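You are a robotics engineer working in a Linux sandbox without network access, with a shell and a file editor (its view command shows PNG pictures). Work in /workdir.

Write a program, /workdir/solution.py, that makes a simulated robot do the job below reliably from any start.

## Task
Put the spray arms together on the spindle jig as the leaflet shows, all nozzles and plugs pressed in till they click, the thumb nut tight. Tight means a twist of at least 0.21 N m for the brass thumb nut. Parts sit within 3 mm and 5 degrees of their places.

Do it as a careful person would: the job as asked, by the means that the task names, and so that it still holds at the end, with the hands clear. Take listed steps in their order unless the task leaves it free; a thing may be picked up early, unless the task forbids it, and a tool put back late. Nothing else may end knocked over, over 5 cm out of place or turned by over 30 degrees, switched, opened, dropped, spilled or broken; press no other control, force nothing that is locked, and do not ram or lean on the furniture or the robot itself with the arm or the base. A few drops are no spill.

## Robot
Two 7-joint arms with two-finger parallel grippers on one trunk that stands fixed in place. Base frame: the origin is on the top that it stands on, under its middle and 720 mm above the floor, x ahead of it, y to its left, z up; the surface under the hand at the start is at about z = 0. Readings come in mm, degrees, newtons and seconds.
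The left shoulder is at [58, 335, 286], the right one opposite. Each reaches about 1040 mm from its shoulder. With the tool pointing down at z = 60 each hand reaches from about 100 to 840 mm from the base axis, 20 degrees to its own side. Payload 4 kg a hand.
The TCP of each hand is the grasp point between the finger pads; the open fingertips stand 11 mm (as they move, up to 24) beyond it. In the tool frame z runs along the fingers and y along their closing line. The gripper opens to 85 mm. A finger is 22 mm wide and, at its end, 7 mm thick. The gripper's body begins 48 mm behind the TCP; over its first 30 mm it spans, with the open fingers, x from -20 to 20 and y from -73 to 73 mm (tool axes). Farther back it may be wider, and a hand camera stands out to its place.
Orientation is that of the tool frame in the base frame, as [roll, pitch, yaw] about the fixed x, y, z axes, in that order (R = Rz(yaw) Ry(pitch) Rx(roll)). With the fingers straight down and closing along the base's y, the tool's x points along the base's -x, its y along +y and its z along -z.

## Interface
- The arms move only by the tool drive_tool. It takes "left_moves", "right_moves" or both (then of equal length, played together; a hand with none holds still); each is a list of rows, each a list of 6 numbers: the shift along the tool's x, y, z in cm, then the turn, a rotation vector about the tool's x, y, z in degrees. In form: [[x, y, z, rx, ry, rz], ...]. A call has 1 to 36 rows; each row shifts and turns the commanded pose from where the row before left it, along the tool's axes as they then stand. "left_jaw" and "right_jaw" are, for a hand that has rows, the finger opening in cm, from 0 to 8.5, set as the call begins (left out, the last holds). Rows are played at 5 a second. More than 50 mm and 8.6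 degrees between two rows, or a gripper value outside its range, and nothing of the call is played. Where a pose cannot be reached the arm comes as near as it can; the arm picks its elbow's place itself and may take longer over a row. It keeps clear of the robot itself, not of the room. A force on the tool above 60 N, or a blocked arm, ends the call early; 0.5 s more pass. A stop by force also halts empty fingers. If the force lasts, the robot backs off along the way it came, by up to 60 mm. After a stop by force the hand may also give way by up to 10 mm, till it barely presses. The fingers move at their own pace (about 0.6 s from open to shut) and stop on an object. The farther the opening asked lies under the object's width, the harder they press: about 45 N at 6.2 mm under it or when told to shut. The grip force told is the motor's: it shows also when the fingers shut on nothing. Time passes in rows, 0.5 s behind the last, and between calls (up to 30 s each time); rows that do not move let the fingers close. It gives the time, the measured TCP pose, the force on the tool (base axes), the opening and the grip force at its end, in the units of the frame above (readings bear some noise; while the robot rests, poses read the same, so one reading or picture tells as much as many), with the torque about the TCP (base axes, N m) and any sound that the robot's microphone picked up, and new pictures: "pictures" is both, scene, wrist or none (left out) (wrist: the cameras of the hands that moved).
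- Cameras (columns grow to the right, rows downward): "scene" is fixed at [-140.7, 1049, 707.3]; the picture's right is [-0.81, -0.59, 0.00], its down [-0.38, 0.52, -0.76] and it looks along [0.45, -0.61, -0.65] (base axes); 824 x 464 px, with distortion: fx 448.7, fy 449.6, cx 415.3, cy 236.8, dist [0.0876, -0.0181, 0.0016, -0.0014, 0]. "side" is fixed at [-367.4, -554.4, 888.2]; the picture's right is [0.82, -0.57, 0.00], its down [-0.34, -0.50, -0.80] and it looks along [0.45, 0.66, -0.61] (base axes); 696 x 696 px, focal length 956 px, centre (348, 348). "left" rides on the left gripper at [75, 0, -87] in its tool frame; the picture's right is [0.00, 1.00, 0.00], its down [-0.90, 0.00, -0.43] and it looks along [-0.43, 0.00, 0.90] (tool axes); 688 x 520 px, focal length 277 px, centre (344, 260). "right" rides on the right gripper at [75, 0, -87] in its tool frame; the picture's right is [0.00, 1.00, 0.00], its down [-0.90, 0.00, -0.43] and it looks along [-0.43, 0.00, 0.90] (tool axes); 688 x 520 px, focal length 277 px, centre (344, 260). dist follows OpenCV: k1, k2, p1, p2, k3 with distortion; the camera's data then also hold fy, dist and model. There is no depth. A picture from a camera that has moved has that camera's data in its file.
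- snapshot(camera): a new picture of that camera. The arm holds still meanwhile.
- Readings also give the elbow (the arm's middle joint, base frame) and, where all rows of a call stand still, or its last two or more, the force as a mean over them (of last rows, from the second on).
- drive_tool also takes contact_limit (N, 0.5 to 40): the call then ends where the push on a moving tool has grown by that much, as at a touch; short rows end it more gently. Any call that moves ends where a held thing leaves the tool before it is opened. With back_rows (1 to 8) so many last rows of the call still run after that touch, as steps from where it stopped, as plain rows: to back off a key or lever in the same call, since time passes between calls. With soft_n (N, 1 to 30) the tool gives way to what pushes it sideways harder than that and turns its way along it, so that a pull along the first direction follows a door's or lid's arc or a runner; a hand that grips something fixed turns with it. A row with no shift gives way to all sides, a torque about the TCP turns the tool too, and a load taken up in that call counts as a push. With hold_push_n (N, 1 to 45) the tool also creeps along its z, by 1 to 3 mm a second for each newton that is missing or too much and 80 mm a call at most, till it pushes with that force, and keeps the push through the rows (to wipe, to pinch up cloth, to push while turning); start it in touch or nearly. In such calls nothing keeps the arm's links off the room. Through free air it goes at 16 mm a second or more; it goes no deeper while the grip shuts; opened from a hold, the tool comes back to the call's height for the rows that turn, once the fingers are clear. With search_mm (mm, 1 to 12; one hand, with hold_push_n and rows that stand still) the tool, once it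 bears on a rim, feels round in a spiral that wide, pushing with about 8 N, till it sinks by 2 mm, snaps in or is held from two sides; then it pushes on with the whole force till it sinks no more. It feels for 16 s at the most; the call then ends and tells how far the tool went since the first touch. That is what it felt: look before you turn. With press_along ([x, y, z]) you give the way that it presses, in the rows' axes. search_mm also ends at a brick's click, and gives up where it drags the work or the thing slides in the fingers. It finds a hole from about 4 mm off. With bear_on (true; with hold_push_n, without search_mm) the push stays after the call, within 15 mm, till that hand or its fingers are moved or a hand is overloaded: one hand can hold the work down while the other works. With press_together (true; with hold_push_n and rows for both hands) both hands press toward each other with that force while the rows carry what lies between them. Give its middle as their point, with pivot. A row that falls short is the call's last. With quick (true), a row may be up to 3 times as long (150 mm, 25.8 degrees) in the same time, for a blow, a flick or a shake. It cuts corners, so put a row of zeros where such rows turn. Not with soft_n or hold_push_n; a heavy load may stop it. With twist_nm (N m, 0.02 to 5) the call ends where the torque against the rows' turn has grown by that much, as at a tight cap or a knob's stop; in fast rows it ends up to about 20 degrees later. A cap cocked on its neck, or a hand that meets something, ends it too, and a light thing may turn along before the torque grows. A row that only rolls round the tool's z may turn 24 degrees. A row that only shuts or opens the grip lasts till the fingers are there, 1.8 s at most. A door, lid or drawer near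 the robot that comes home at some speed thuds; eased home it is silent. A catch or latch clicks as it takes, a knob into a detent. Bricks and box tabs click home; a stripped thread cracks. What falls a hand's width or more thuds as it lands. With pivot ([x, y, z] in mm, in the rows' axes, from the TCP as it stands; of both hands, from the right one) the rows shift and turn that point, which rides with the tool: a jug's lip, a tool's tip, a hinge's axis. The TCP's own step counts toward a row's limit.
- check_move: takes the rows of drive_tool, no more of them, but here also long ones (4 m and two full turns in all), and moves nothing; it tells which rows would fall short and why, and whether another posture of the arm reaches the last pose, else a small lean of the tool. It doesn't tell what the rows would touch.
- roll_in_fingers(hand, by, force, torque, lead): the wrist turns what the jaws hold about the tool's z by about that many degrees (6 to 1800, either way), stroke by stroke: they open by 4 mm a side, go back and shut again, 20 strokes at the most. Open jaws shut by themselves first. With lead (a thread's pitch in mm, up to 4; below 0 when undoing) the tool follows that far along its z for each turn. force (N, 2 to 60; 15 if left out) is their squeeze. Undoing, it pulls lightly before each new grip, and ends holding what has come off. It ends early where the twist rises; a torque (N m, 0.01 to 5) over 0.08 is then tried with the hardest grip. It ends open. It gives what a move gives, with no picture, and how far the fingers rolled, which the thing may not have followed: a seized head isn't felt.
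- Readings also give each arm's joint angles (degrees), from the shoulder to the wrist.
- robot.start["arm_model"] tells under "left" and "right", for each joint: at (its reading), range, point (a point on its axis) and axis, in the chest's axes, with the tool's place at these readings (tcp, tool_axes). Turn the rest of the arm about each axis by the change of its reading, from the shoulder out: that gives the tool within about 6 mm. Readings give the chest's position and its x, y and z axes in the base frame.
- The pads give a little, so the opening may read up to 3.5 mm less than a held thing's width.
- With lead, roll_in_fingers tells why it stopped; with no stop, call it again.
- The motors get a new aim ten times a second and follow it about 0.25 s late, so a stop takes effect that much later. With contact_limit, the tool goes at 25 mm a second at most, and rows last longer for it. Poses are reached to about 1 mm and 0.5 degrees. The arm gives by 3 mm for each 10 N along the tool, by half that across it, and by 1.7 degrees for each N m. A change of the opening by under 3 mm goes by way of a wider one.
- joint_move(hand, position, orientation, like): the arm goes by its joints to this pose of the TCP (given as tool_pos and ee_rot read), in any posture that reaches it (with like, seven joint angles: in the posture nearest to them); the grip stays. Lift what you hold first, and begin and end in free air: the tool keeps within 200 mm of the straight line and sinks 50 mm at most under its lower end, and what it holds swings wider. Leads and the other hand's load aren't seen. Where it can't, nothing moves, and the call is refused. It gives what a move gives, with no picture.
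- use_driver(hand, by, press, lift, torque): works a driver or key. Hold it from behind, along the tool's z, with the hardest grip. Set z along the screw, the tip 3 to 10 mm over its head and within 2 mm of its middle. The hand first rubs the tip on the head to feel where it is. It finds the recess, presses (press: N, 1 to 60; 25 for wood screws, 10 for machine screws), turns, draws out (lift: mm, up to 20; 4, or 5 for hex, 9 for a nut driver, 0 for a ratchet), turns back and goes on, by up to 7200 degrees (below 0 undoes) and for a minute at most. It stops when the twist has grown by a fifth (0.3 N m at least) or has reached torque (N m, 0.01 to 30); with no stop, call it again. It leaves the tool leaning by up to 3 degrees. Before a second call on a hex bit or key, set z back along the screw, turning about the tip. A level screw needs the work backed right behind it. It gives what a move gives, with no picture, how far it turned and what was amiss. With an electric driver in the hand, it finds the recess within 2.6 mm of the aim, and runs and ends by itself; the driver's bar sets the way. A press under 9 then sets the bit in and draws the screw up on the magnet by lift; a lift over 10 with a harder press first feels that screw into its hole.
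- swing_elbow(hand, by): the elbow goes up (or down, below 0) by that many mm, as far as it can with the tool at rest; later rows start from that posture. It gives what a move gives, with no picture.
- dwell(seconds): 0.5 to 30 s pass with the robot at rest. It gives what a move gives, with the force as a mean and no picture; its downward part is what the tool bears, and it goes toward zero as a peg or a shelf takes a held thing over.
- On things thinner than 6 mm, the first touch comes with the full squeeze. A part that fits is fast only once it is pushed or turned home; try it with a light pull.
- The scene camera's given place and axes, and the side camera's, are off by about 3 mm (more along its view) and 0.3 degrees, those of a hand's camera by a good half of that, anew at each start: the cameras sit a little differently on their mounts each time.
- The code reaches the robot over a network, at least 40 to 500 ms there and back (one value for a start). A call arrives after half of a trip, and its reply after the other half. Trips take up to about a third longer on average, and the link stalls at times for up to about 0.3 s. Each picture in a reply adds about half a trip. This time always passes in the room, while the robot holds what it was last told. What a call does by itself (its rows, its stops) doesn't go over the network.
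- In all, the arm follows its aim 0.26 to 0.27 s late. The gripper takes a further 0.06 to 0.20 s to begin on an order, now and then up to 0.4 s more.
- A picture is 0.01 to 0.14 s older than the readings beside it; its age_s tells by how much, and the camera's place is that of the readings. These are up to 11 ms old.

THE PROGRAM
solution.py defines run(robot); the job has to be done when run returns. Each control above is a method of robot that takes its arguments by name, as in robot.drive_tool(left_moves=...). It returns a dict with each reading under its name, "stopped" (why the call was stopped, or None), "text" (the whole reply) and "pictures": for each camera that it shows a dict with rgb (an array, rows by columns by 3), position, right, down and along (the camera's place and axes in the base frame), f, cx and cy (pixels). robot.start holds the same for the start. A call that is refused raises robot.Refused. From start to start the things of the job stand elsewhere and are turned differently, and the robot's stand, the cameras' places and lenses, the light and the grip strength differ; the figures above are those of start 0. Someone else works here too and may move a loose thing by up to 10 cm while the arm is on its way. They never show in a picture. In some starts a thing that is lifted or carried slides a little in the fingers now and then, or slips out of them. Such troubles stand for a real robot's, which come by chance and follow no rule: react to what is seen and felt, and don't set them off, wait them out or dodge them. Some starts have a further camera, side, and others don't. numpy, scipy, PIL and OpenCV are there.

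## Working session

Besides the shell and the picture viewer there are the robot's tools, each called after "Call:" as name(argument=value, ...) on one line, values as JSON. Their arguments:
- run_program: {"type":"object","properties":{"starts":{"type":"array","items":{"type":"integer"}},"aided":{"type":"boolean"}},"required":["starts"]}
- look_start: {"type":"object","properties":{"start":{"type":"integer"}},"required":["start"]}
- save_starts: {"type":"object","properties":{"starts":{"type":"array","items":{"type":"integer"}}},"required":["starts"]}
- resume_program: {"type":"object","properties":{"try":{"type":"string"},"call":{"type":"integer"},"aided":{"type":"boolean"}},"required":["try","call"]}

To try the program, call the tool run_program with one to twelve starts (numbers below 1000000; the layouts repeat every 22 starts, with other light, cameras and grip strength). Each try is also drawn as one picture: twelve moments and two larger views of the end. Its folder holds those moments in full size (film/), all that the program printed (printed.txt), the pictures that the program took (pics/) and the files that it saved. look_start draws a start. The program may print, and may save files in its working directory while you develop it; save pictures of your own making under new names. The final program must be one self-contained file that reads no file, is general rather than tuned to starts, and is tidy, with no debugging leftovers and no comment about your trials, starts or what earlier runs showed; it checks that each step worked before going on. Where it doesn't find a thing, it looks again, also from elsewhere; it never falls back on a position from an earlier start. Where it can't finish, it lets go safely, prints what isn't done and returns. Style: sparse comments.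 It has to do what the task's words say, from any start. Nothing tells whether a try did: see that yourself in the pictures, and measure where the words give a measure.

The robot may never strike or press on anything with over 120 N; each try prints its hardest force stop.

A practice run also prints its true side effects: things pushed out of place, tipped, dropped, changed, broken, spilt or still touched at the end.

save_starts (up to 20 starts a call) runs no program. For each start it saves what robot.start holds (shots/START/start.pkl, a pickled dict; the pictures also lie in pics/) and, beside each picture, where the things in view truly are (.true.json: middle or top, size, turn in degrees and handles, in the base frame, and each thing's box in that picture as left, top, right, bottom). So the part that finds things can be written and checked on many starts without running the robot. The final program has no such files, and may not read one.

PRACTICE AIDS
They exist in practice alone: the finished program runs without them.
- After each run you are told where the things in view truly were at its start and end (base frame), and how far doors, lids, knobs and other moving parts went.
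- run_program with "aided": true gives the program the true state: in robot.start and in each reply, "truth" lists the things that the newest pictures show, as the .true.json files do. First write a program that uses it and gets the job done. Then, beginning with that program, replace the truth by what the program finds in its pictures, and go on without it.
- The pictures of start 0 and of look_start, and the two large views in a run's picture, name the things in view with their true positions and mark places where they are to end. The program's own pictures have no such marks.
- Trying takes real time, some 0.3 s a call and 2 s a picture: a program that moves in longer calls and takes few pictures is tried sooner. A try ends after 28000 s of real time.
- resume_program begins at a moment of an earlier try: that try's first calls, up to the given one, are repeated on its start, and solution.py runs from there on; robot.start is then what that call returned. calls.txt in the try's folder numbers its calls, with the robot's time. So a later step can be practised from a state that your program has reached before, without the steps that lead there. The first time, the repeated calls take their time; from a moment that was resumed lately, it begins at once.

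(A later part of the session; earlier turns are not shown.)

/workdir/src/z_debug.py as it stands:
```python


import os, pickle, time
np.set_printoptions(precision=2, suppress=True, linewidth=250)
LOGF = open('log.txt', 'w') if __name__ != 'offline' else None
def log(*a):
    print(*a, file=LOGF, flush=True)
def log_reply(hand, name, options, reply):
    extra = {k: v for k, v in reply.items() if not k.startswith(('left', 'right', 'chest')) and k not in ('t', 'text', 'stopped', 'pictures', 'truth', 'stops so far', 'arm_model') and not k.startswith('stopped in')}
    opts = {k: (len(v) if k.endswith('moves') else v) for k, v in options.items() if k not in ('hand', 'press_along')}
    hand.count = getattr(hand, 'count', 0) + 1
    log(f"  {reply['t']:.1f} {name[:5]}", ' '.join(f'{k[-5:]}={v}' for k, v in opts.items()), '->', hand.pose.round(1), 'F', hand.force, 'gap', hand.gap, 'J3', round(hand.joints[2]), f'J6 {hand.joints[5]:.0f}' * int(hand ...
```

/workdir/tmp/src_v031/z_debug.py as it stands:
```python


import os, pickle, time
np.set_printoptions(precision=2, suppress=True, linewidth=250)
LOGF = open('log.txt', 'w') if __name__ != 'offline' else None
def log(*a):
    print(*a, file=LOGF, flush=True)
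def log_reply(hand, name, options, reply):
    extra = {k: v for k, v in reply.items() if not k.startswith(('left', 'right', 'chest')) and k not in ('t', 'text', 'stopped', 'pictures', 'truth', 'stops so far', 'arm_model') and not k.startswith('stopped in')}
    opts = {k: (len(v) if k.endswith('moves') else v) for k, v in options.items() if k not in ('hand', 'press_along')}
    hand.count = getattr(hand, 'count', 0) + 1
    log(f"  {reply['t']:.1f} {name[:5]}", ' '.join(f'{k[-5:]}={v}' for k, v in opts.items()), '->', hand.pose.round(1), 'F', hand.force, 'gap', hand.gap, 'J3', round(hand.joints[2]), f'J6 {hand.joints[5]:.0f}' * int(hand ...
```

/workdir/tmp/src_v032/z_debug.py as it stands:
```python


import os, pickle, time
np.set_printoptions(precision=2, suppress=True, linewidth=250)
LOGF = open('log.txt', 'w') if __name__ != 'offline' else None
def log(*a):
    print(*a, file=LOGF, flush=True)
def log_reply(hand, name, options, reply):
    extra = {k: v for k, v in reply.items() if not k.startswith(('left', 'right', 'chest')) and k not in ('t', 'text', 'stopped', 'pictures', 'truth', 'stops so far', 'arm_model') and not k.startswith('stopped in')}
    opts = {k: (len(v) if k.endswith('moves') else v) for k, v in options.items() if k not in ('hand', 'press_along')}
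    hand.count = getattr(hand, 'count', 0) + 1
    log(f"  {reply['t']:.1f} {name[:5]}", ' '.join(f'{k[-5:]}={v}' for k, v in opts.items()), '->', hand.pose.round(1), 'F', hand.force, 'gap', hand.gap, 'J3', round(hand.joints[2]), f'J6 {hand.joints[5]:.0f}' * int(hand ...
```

```bash
cd /workdir; cat build.sh; wc -l src/*.py
```

```text
#!/bin/bash
# ./build.sh [final] [extra.py] : concatenates src into solution.py ("final" strips lines marked #DBG)
cd /workdir
if [ "$1" = final ]; then cat src/[a-g]_*.py | grep -v '#DBG' > solution.py
else cat src/[a-g]_*.py src/z_debug.py $1 > solution.py; fi
python -m py_compile solution.py && wc -l solution.py
   69 src/a_base.py
  139 src/b_parts.py
  279 src/c_vision.py
  274 src/d_plan.py
  153 src/e_hand.py
  257 src/f_bench.py
  515 src/g_job.py
   13 src/z_debug.py
 1699 total
```

```bash
cd /workdir
cat src/a_base.py src/b_parts.py src/c_vision.py
```

```text
"""Assemble the spray arm set on its spindle jig, in the leaflet's order (mm, degrees, N)."""
import itertools
from contextlib import suppress
from dataclasses import dataclass, replace
from operator import itemgetter

import cv2
import numpy as np
from scipy import ndimage
from scipy.spatial.transform import Rotation

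UP = np.array([0.0, 0.0, 1.0])
first = itemgetter(0)


def turn(vector):
    return Rotation.from_rotvec(vector, degrees=True).as_matrix()


def turn_of(matrix):
    return Rotation.from_matrix(matrix).as_rotvec(degrees=True)


def about_z(angle):
    c, s = np.cos(np.radians(angle)), np.sin(np.radians(angle))
    return np.array([[c, -s, 0], [s, c, 0], [0, 0, 1]])


def about_y(angle):
    c, s = np.cos(np.radians(angle)), np.sin(np.radians(angle))
    return np.array([[c, 0, s], [0, 1, 0], [-s, 0, c]])


def tool_axes(yaw, tilt=0.0):
    """Fingers down; the camera looks toward yaw, and a tilt above 0 leans the fingers that way."""
    return about_z(yaw) @ about_y(-tilt) @ np.diag([-1.0, 1.0, -1.0])


def heading(vector):
    return np.degrees(np.arctan2(vector[1], vector[0]))


def wrap(angle, period=360):
    return (angle + period / 2) % period - period / 2


def norm(vector):
    return np.linalg.norm(vector, axis=-1)


def at_height(point, z):
    return np.array([point[0], point[1], z], float)


def circle(radius, z, centre=(0, 0), count=32):
    a = np.arange(count) * 2 * np.pi / count
    return np.c_[centre[0] + radius * np.cos(a), centre[1] + radius * np.sin(a), np.full(count, z)]


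def box(xs, ys, zs):
    return np.array(list(itertools.product(xs, ys, zs)), float)


def frame(point, axes=np.eye(3)):
    return np.block([[axes, np.reshape(point, (3, 1))], [np.zeros(3), 1]])


def placed(where, points):
    return points @ where[:3, :3].T + where[:3, 3]


# ---------------------------------------------------------------- the things on the table

@dataclass(eq=False)
class Kind:
    """A shape on its base: convex solids from the bottom up, and closed lines on its top and underside."""
    name: str
    colour: str
    width: float
    height: float
    solids: list
    lines: list
    stem: float = 0
    underside: tuple = ()
    length: float = 0
    edge: tuple = ()


@dataclass(eq=False)
class Thing:
    kind: Kind
    where: np.ndarray

    @property
    def middle(self):
        return placed(self.where, UP * self.kind.height / 2)

    @property
    def stance(self):
        """1 upright, -1 upside down, 0 lying (an arm: on its end), or ON_EDGE."""
        return ON_EDGE if self.kind in ARMS and abs(self.where[2, 1]) > 0.7 else round(self.where[2, 2])

    @property
    def askew(self):
        """An arm that neither lies flat on the table nor stands on its end."""
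        return self.kind in ARMS and self.stance != 0 and self.middle[2] > self.kind.height / 2 + 2.5

    def turned(self, vector):
        """Its frame after a turn about its own middle."""
        half = UP * self.kind.height / 2
        return self.where @ frame(half, turn(vector)) @ frame(-half)

    def levelled(self):
        """Its frame without the roll about its length, which level fingers do not follow."""
        return self.turned([-wrap(heading(self.where[2, 2:0:-1]), 90) * self.askew, 0, 0])


@dataclass(eq=False)
class Load(Thing):
    """A part in the tool frame, and its width between the pads."""
    width: float

    @property
    def least(self):
        """With the pads nearer than this, the part is not between them."""
        return min(self.width, self.kind.width) - 4


def peg(name, colour, stem_width, stem, width, height, nozzle):
    r, s = width / 2, stem_width / 2
    shank = np.r_[circle(s - 0.7, 0), circle(s, 0.7), circle(s, stem)]
    if nozzle:
        head = np.r_[circle(r, stem), circle(r, height - 4), circle(r - 2.7, height)]
        lines = [circle(0.28 * r, height)]
    else:
        head = np.r_[circle(r, stem), circle(r, height - 0.8), circle(r - 0.7, height)]
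        lines = []
    return Kind(name, colour, width, height, [shank, head], lines, stem)


def ring(name, colour, width, height):
    body = np.r_[circle(width / 2, 0), circle(width / 2, height)]
    return Kind(name, colour, width, height, [body], [circle(6.5, height)], underside=(circle(6.5, 0),))


def thumb_nut():
    hub, body = np.r_[circle(10, 0), circle(10, 6)], np.r_[circle(15.6, 6), circle(15.6, 17.2), circle(14.8, 18)]
    return Kind("thumb nut", "brass", 32, 18, [hub, body], [circle(5.4, 18)], 6, (circle(10, 0), circle(5.4, 0)))


def slab(name, colour, edge, height, holes):
    """A flat thing, mirrored about both axes; edge gives the corners of one quarter."""
    half = np.r_[np.array(edge) * [-1, 1], edge[::-1]]
    outline = np.c_[np.r_[half, -half], np.full(2 * len(half), height)]
    lines = [outline] + [circle(bore / 2, height, (x, y)) for x, y, bore in holes]
    underside = tuple(line * [1, 1, 0] for line in lines[:2])
    return Kind(name, colour, 2 * edge[-1][1], height, [], lines, 0, underside, 2 * edge[0][0], edge)


def flank(kind):
    """The rim of a flat thing's side face."""
    half = kind.lines[0][:len(kind.lines[0]) // 2]
    return np.r_[half, half[::-1] * [1, 1, 0]]


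def both_ways(spans):
    return [sign * span for span in spans for sign in (-1, 1)]


def jig_solids():
    solids = [circle(1, PLATE_TOP, count=96) * np.r_[PLATE, 1], circle(16.5, COLLAR_TOP),
              np.r_[circle(6, COLLAR_TOP), circle(6, 96)]]
    for angle, (span, half, top) in CRADLES.items():
        sides = (span - 6, span + 6)
        pieces = [box(sides, (-half, half), (PLATE_TOP, top - 9))]
        pieces += [np.r_[box(sides, (s * half, s * (half - 5)), (top - 9, top - 6)),
                         box(sides, (s * half, s * (half - 1.5)), (top,))] for s in (-1, 1)]
        solids += [piece @ about_z(angle).T for piece in pieces]
    return solids


ON_EDGE = 2
PLATE = np.array([135.1, 157.5])
PLATE_TOP, COLLAR_TOP, SPINDLE_TOP, THREAD_PITCH, TRAY_TOP = 10, 20, 120, 1.5, 13
CRADLES = {90: (124, 20.4, 41), 270: (124, 20.4, 41), 0: (103, 16.7, 87), 180: (103, 16.7, 87)}
WASH_JETS, WASH_ENDS = both_ways((50, 79, 108)), both_ways((140,))
RINSE_JETS, RINSE_ENDS = both_ways((52, 85)), both_ways((120,))

JIG = Kind("spindle jig", "any", 315, PLATE_TOP, jig_solids(), [], length=270)
BUSH = ring("bearing bush", "white", 32, 12)
SLEEVE = ring("spacer sleeve", "black", 24, 28)
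THRUST_RING = ring("thrust ring", "orange", 28, 9)
NUT = thumb_nut()
WASH_NOZZLE = peg("wash nozzle", "blue", 9, 9, 16, 24, True)
LARGE_PLUG = peg("large end plug", "black", 12, 9, 21, 24, False)
RINSE_NOZZLE = peg("rinse nozzle", "yellow", 7, 8, 14, 23, True)
SMALL_PLUG = peg("small end plug", "red", 10, 8, 18, 23, False)
WASH_ARM = slab("wash arm", "any", [(156, 11.5), (154, 13.5), (40, 17), (20, 22)], 18,
                [(0, 0, 12.8)] + [(x, 0, 9.4) for x in WASH_JETS] + [(x, 0, 12.4) for x in WASH_ENDS])
RINSE_ARM = slab("rinse arm", "green", [(134, 9), (132, 11), (32, 11), (16, 18)], 15,
                 [(0, 0, 12.8)] + [(x, 0, 7.4) for x in RINSE_JETS] + [(x, 0, 10.4) for x in RINSE_ENDS])
ARMS = (WASH_ARM, RINSE_ARM)
TRAYS = [slab("tray", "white", [(xs[-1] + 23, 48)], TRAY_TOP, [(x, y, 10) for x in xs for y in (-26, 26)])
         for xs in ((-69, -23, 23, 69), (-46, 0, 46))]
SET = {TRAYS[0]: 1, TRAYS[1]: 1, WASH_ARM: 1, RINSE_ARM: 1, BUSH: 1, SLEEVE: 1, THRUST_RING: 1, NUT: 1,
       WASH_NOZZLE: 6, LARGE_PLUG: 2, RINSE_NOZZLE: 4, SMALL_PLUG: 2}
HOLES = {WASH_NOZZLE: (WASH_ARM, WASH_JETS), LARGE_PLUG: (WASH_ARM, WASH_ENDS),
         RINSE_NOZZLE: (RINSE_ARM, RINSE_JETS), SMALL_PLUG: (RINSE_ARM, RINSE_ENDS)}


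# ---------------------------------------------------------------- seeing

ON_TABLE = np.array([6, 6, 1e-3, 1e-3, 1e-3, 15])
MOUNT_PLAY = np.array([2, 2, 2, 0.3, 0.3, 0.3])
GRID = 1.5
HUES = {"red": (0, 11), "orange": (21, 9), "brass": (47, 16), "yellow": (48, 15), "green": (140, 30), "blue": (223, 25)}


def sample(image, uv, method=cv2.INTER_LINEAR):
    uv = uv.astype(np.float32)
    return cv2.remap(image, uv[..., 0], uv[..., 1], method, borderMode=cv2.BORDER_REPLICATE)


class View:
    """A picture of the hand's camera; mount is the shared correction of that camera's place."""

    def __init__(self, picture, gap, mount):
        self.image = cv2.GaussianBlur(np.sqrt(255 * np.float32(picture["rgb"])), (0, 0), 0.6)
        sparse = self.image[::8, ::8].reshape(-1, 3) + 1
        self.image /= np.median(sparse / sparse.mean(1, keepdims=True), 0)
        axes = Rotation.from_matrix(np.array([picture[key] for key in ("right", "down", "along")]).T).as_matrix()
        self.given, self.mount = frame(picture["position"], axes), mount
        self.focal, self.centre = picture["f"], np.array([picture["cx"], picture["cy"]]) - 0.5
        rows, columns = np.indices(self.image.shape[:2])
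        aside, tips = np.abs(columns - self.centre[0]), 279 + 15 * (gap / 85) ** 3
        free = (rows < tips + np.maximum(aside - 2.3 * gap / 2 - 70, 0) * 0.25) | ((aside < 2.2 * gap / 2) & (rows < 428))
        self.sight = np.pad(np.float32(3000 * free[3:, 3:-3]), ((3, 0), (3, 3)))

    @property
    def camera(self):
        return self.given @ frame(self.mount[:3], turn(self.mount[3:]))

    def local(self, points):
        camera = self.camera
        return (points - camera[:3, 3]) @ camera[:3, :3]

    def pixels(self, points):
        local = self.local(points)
        return local[..., :2] / np.maximum(local[..., 2:], 1) * self.focal + self.centre

    def shows(self, points):
        depth = self.local(points)[..., 2]
        whole = np.clip(np.rint(self.pixels(points)), 0, np.array(self.sight.shape[::-1]) - 1).astype(int)
        return (depth > 20) & (depth < self.sight[whole[..., 1], whole[..., 0]])

    def hide(self, bodies):
        """Leave out what lies behind these convex bodies, each given by its corners."""
        drawn = np.full_like(self.sight, 3000)
        for points in sorted(bodies, key=lambda points: -self.local(points.mean(0))[2]):
            ahead = points[self.local(points)[:, 2] > 15]
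            if len(ahead) > 2:
                cv2.fillConvexPoly(drawn, cv2.convexHull(np.int32(self.pixels(ahead))), self.local(ahead.mean(0))[2])
        self.sight = np.minimum(self.sight, drawn)


def contours(view, kind, where, spacing=2.5):
    """Visible points of the kind's edges, with their normals in the picture."""
    points, normals = np.zeros((0, 3)), np.zeros((0, 2))
    _, side, eye = placed(np.linalg.inv(where), view.camera[:3, 3])
    lines = kind.lines if eye > kind.height else list(kind.underside) if eye < 0 else []
    if Thing(kind, where).stance == ON_EDGE:
        lines = lines + [flank(kind) * [1, np.sign(side), 1]]
    for number, corners in enumerate(kind.solids[::1 if eye > kind.stem else -1] + lines):
        corners = placed(where, corners)
        uv = view.pixels(corners)
        solid = number < len(kind.solids)
        if solid:
            order = cv2.convexHull(np.float32(uv), returnPoints=False).ravel()
            corners, uv = corners[order], uv[order]
        sides = np.roll(uv, -1, 0) - uv
        lengths = np.maximum(norm(sides), 1e-6)
        outward = sides[:, ::-1] * [1, -1] / lengths[:, None]
        if solid:
            seen = ((view.pixels(points)[:, None] - uv) * outward).sum(2).max(1) > 0.7
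            points, normals = points[seen], normals[seen]
        ends = np.cumsum(lengths)
        count = int(np.clip(ends[-1] / spacing, 8, 250))
        marks = (np.arange(count) + 0.5) * ends[-1] / count
        k = np.searchsorted(ends, marks)
        share = (1 - (ends[k] - marks) / lengths[k])[:, None]
        points = np.r_[points, corners[k] * (1 - share) + np.roll(corners, -1, 0)[k] * share]
        normals = np.r_[normals, outward[k]]
    seen = view.shows(points)
    return points[seen], normals[seen]


def nearest_edges(view, points, normals, reach):
    """Offset (pixels, along the normal) of the picture's sharp edge near each point, and its weight."""
    steps = np.arange(-reach - 3, reach + 3.01, 0.25)
    profile = sample(view.image, view.pixels(points)[:, None] + steps[:, None] * normals[:, None], cv2.INTER_CUBIC)
    slope = norm(profile[:, 4:] - profile[:, :-4]) / 1.73
    slope, steps = (slope - ndimage.grey_opening(slope, (1, 19)))[:, 8:-8], steps[10:-10]
    peak = (slope[:, 1:-1] >= slope[:, 2:]) & (slope[:, 1:-1] > slope[:, :-2])
    rating = peak * np.sqrt(slope[:, 1:-1]) * np.exp(-0.5 * (steps[1:-1] / reach) ** 2)
    rows, k = np.arange(len(points)), rating.argmax(1) + 1
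    before, top, after = slope[rows, k - 1], slope[rows, k], slope[rows, k + 1]
    offset = steps[k] + 0.125 * np.clip((before - after) / np.minimum(before - 2 * top + after, -1e-3), -1, 1)
    return offset, np.clip(top / 4 - 0.4, 0, 1) * peak[rows, k - 1]


def fit(views, kind, where, play=ON_TABLE, axes=np.eye(3), reaches=(4, 3, 2, 1.5), calibrate=False):
    """Lay the kind's edges on those of the pictures. It may shift and turn by about play, in these axes."""
    prior = 1 / np.r_[play, MOUNT_PLAY if calibrate else np.full(6, 1e-4)] ** 2
    total = np.zeros(12)
    for reach in reaches:
        middle = placed(where, UP * kind.height / 2)
        slopes, offsets, weights = [np.zeros((0, 12))], [[]], [[]]
        for view in views:
            points, normals = contours(view, kind, where)
            if len(points):
                offset, weight = nearest_edges(view, points, normals, reach)
                local = view.local(points)
                pull = np.c_[normals, -(normals * local[:, :2]).sum(1) / local[:, 2]] * view.focal / local[:, 2:]
                world = pull @ view.camera[:3, :3].T
                slopes.append(np.c_[world @ axes, np.radians(np.cross(points - middle, world)) @ axes,
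                                    -pull, -np.radians(np.cross(local, pull))])
                offsets.append(offset)
                weights.append(weight)
        slopes, offsets, weights = (np.concatenate(column) for column in (slopes, offsets, weights))
        step = np.zeros(12)
        for scale in reach * np.array([1, 0.6, 0.4, 0.3, 0.25]):
            weighted = slopes.T * weights / (1 + ((offsets - slopes @ step) / scale) ** 2)
            step = np.linalg.solve(weighted @ slopes + np.diag(prior), weighted @ offsets - prior * total)
        total += step
        where = frame(middle + axes @ step[:3], turn(axes @ step[3:6])) @ frame(-middle) @ where
        if calibrate:
            views[0].mount += step[6:]
    return where


def agreement(view, kind, where):
    """The share of the kind's edges that the picture bears out."""
    points, normals = contours(view, kind, where)
    if not len(points):
        return 0
    offset, weight = nearest_edges(view, points, normals, 1.5)
    bloom = np.clip(np.median(offset), -0.5, 0.2)
    return np.mean(weight * np.exp(-0.5 * ((offset - bloom) / 0.7) ** 2))


def outline(kind, where):
    return placed(where, kind.solids[-1] if kind.solids else kind.lines[0])


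def showing(views, kind, where):
    """The nearest views that show the thing."""
    views = [view for view in views if view.shows(outline(kind, where)).mean() > 0.65]
    return sorted(views, key=lambda view: norm(view.camera[:3, 3] - where[:3, 3]))[:4]


def colour_fits(view, kind, where):
    uv = view.pixels(outline(kind, where))
    rings = (np.concatenate([uv.mean(0) + share * (uv - uv.mean(0)) for share in shares])
             for shares in ((0.55, 0.7, 0.85), (1.3, 1.5)))
    on, beside = (np.median(sample(view.image, spots[None])[0], 0) ** 2 / 255 + 1 for spots in rings)
    saturation = np.ptp(on) / on.max()
    if kind.colour in HUES:
        hue, spread = HUES[kind.colour]
        glare = kind is NUT and on.min() > 200 and on.mean() > 1.1 * beside.mean()
        return glare or saturation > 0.25 and abs(wrap(heading((2 * on[0] - on[1] - on[2], 1.73 * (on[1] - on[2]))) - hue)) < spread
    dark = on.mean() < max(0.68 * beside.mean(), 40)
    return kind.colour == "any" or saturation < 0.25 and dark == (kind.colour == "black")


def has_colour(views, kind, where):
    return bool(views) and np.mean([colour_fits(view, kind, where) for view in views]) >= 0.5


def likeness(views, kind, where):
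    if not has_colour(views, kind, where):
        return 0
    return np.mean([agreement(view, kind, where) for view in views])


def edge_field(views, z, xs, ys):
    """Seen from above at height z: the edges' directions (doubled, as a complex number), averaged over the views."""
    points = np.stack(np.meshgrid(xs, ys, [z], indexing="ij"), -1)[:, :, 0]
    field, weights = 0j, 1e-9
    for view in views:
        flat = sample(view.image, view.pixels(points))
        slope = (cv2.Sobel(flat, cv2.CV_32F, 0, 1) + 1j * cv2.Sobel(flat, cv2.CV_32F, 1, 0)) / 8
        weight = view.shows(points) * (300 / norm(points - view.camera[:3, 3])) ** 3
        field = field + weight * (slope ** 2).sum(2) / ((np.abs(slope) ** 2).sum(2) + 3 * 3 ** 2)
        weights = weights + weight
    return field / (weights + 0.05)


def top_lines(kind):
    if kind.length:
        return kind.lines or kind.solids[:1]
    head = kind.solids[-1]
    rim = circle(kind.width / 2, head[norm(head[:, :2]) > kind.width / 2 - 1.5, 2].max())
    return [rim] + ([] if kind in HOLES else kind.lines)


def strokes(lines, spacing):
    """The middles and the spans of short pieces of these closed lines."""
    points, sides = [], []
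    for line in lines:
        for a, b in zip(line, np.roll(line, -1, 0)):
            pieces = int(norm(b - a) / spacing) + 1
            points += list(a + (np.arange(pieces)[:, None] + 0.5) / pieces * (b - a))
            sides += [(b - a) / pieces] * pieces
    return np.array(points), np.array(sides)


def proposals(views, kind, low, high, count, yaws=(0,), least=0.15):
    """The places between the corners low and high where the kind's top face shows best."""
    lines = top_lines(kind)
    radius = int(norm(lines[0][:, :2]).max() / GRID) + 2
    xs, ys = (np.arange(a - radius * GRID, b + radius * GRID, GRID) for a, b in zip(low, high))
    field = edge_field(views, lines[0][0, 2], xs, ys)
    field = np.float32(np.dstack([field.real, field.imag]))
    (points, sides), scores = strokes(lines, GRID), []
    for yaw in yaws:
        along = (sides @ about_z(yaw).T) @ [1, 1j, 0]
        cells = np.rint(points @ about_z(yaw).T / GRID)[:, :2].astype(int) + radius
        stamp = np.zeros((2 * radius + 1,) * 2, complex)
        np.add.at(stamp, tuple(cells.T), -along ** 2 / np.abs(along) / np.abs(along).sum())
        scores.append(cv2.matchTemplate(field, np.float32(np.dstack([stamp.real, stamp.imag])), cv2.TM_CCORR))
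    best, which = np.max(scores, 0), np.argmax(scores, 0)
    peaks = np.argwhere((best == ndimage.maximum_filter(best, 9)) & (best > least))
    peaks = peaks[np.argsort(-best[tuple(peaks.T)])[:count]]
    return [frame((xs[i + radius], ys[j + radius], 0), about_z(yaws[which[i, j]])) for i, j in peaks]


def edge_distances(view):
    """For twelve directions: how far each pixel is from a sharp edge that runs that way."""
    dx, dy = (cv2.Sobel(view.image, cv2.CV_32F, k, 1 - k) for k in (1, 0))
    edges = cv2.Canny(np.int16(dx), np.int16(dy), 14, 24, L2gradient=True) > 0
    runs = np.angle(-((dx + 1j * dy) ** 2).sum(2), deg=True) / 2
    return np.array([cv2.distanceTransform(np.uint8(~edges | (np.abs(wrap(runs - 15 * k, 180)) > 16)), cv2.DIST_L2, 3)
                     for k in range(12)])


def tumbled_proposals(views, kind, low, high, chance):
    """Where an arm may lie at any height and lean: poses drawn by lot, the best of them refined in rounds."""
    fields, half = [edge_distances(view) for view in views], UP * kind.height / 2
    points, sides = strokes([kind.lines[0], kind.lines[1][::8]], 20)
    points, sides = np.r_[points - half, (points - half) * [1, 1, -1]], np.r_[sides, sides]
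    ends, on_rim = np.stack([points, points + sides / 4]), norm(points[:, :2]) > 10

    def rate(poses, tolerance):
        axes = Rotation.from_euler("ZYX", poses[:, 3:], degrees=True).as_matrix()
        spots, total = poses[:, None, None, :3] + ends @ axes[:, None].transpose(0, 1, 3, 2), 0
        for view, field in zip(views, fields):
            facing = ((view.camera[:3, 3] - poses[:, None, :3]) @ axes - points) * points > 0
            seen, uv = facing[..., 2] | facing[..., 1] & on_rim, view.pixels(spots)
            k = np.rint(heading((uv[:, 1] - uv[:, 0]).T).T / 15).astype(int) % 12
            column, row = np.clip(np.rint(uv[:, 0]).astype(int), 0, np.array(field.shape[:0:-1]) - 1).transpose(2, 0, 1)
            along, across = (np.maximum(1 - field[j, row, column] / tolerance, 0) for j in (k, k - 6))
            total += (np.where(view.shows(spots[:, 0]), along - 0.5 * across, 0.15) * seen).sum(1) / seen.sum(1).clip(1)
        return total

    least, most = np.array([[*low, half[2] - 2, -10, -30, -100], [*high, 100, 190, 30, 100]])
    poses = chance.triangular(least, [*(low + high) / 2, kind.height, 90, 0, 0], most, (60000, 6))
    poses[:, 3] = chance.uniform(0, 180, len(poses))
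    for tolerance, kept in ((16, 1500), (11, 600), (8, 250), (6, 100), (4, 50), (3, 30), (2.5, 20), (2, 12)):
        poses = poses[np.argsort(-np.concatenate([rate(part, tolerance) for part in np.array_split(poses, 40)]))]
        cells = np.floor(poses[:, :5] / (tolerance * np.array([3, 3, 4, 1, 2])))
        best = poses[np.sort(np.unique(cells, axis=0, return_index=True)[1])[:kept]]
        steps = chance.normal(size=(8000 // kept, kept, 6)) * tolerance * [0.7, 0.7, 1, 0.3, 0.6, 5]
        poses = np.vstack([best, *(best + steps * chance.uniform(0, 1.5, (len(steps), kept, 1)))]).clip(least, most)
    return [frame(pose[:3], Rotation.from_euler("ZYX", pose[3:], degrees=True).as_matrix()) @ frame(-half) for pose in best]


def right_face(views, arm):
    """Score and place of an arm, judged also by its hub and by the nozzle holes that only its top face has."""
    def holes(where, lines):
        eyes = [placed(np.linalg.inv(where), view.camera[:3, 3]) for view in views]
        return [agreement(view, replace(arm.kind, lines=lines), where) for view, eye in zip(views, eyes)
                if eye[2] - arm.kind.height > 0.25 * norm(eye)]

    faces = arm.where, arm.turned([180, 0, 0])
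    hub = max((share for face in faces for share in holes(face, arm.kind.lines[1:2])), default=1)
    where = max(faces, key=lambda face: max(holes(face, arm.kind.lines[2:]), default=0.4 * hub))
    return min(likeness(views, arm.kind, where), hub), Thing(arm.kind, where)
```

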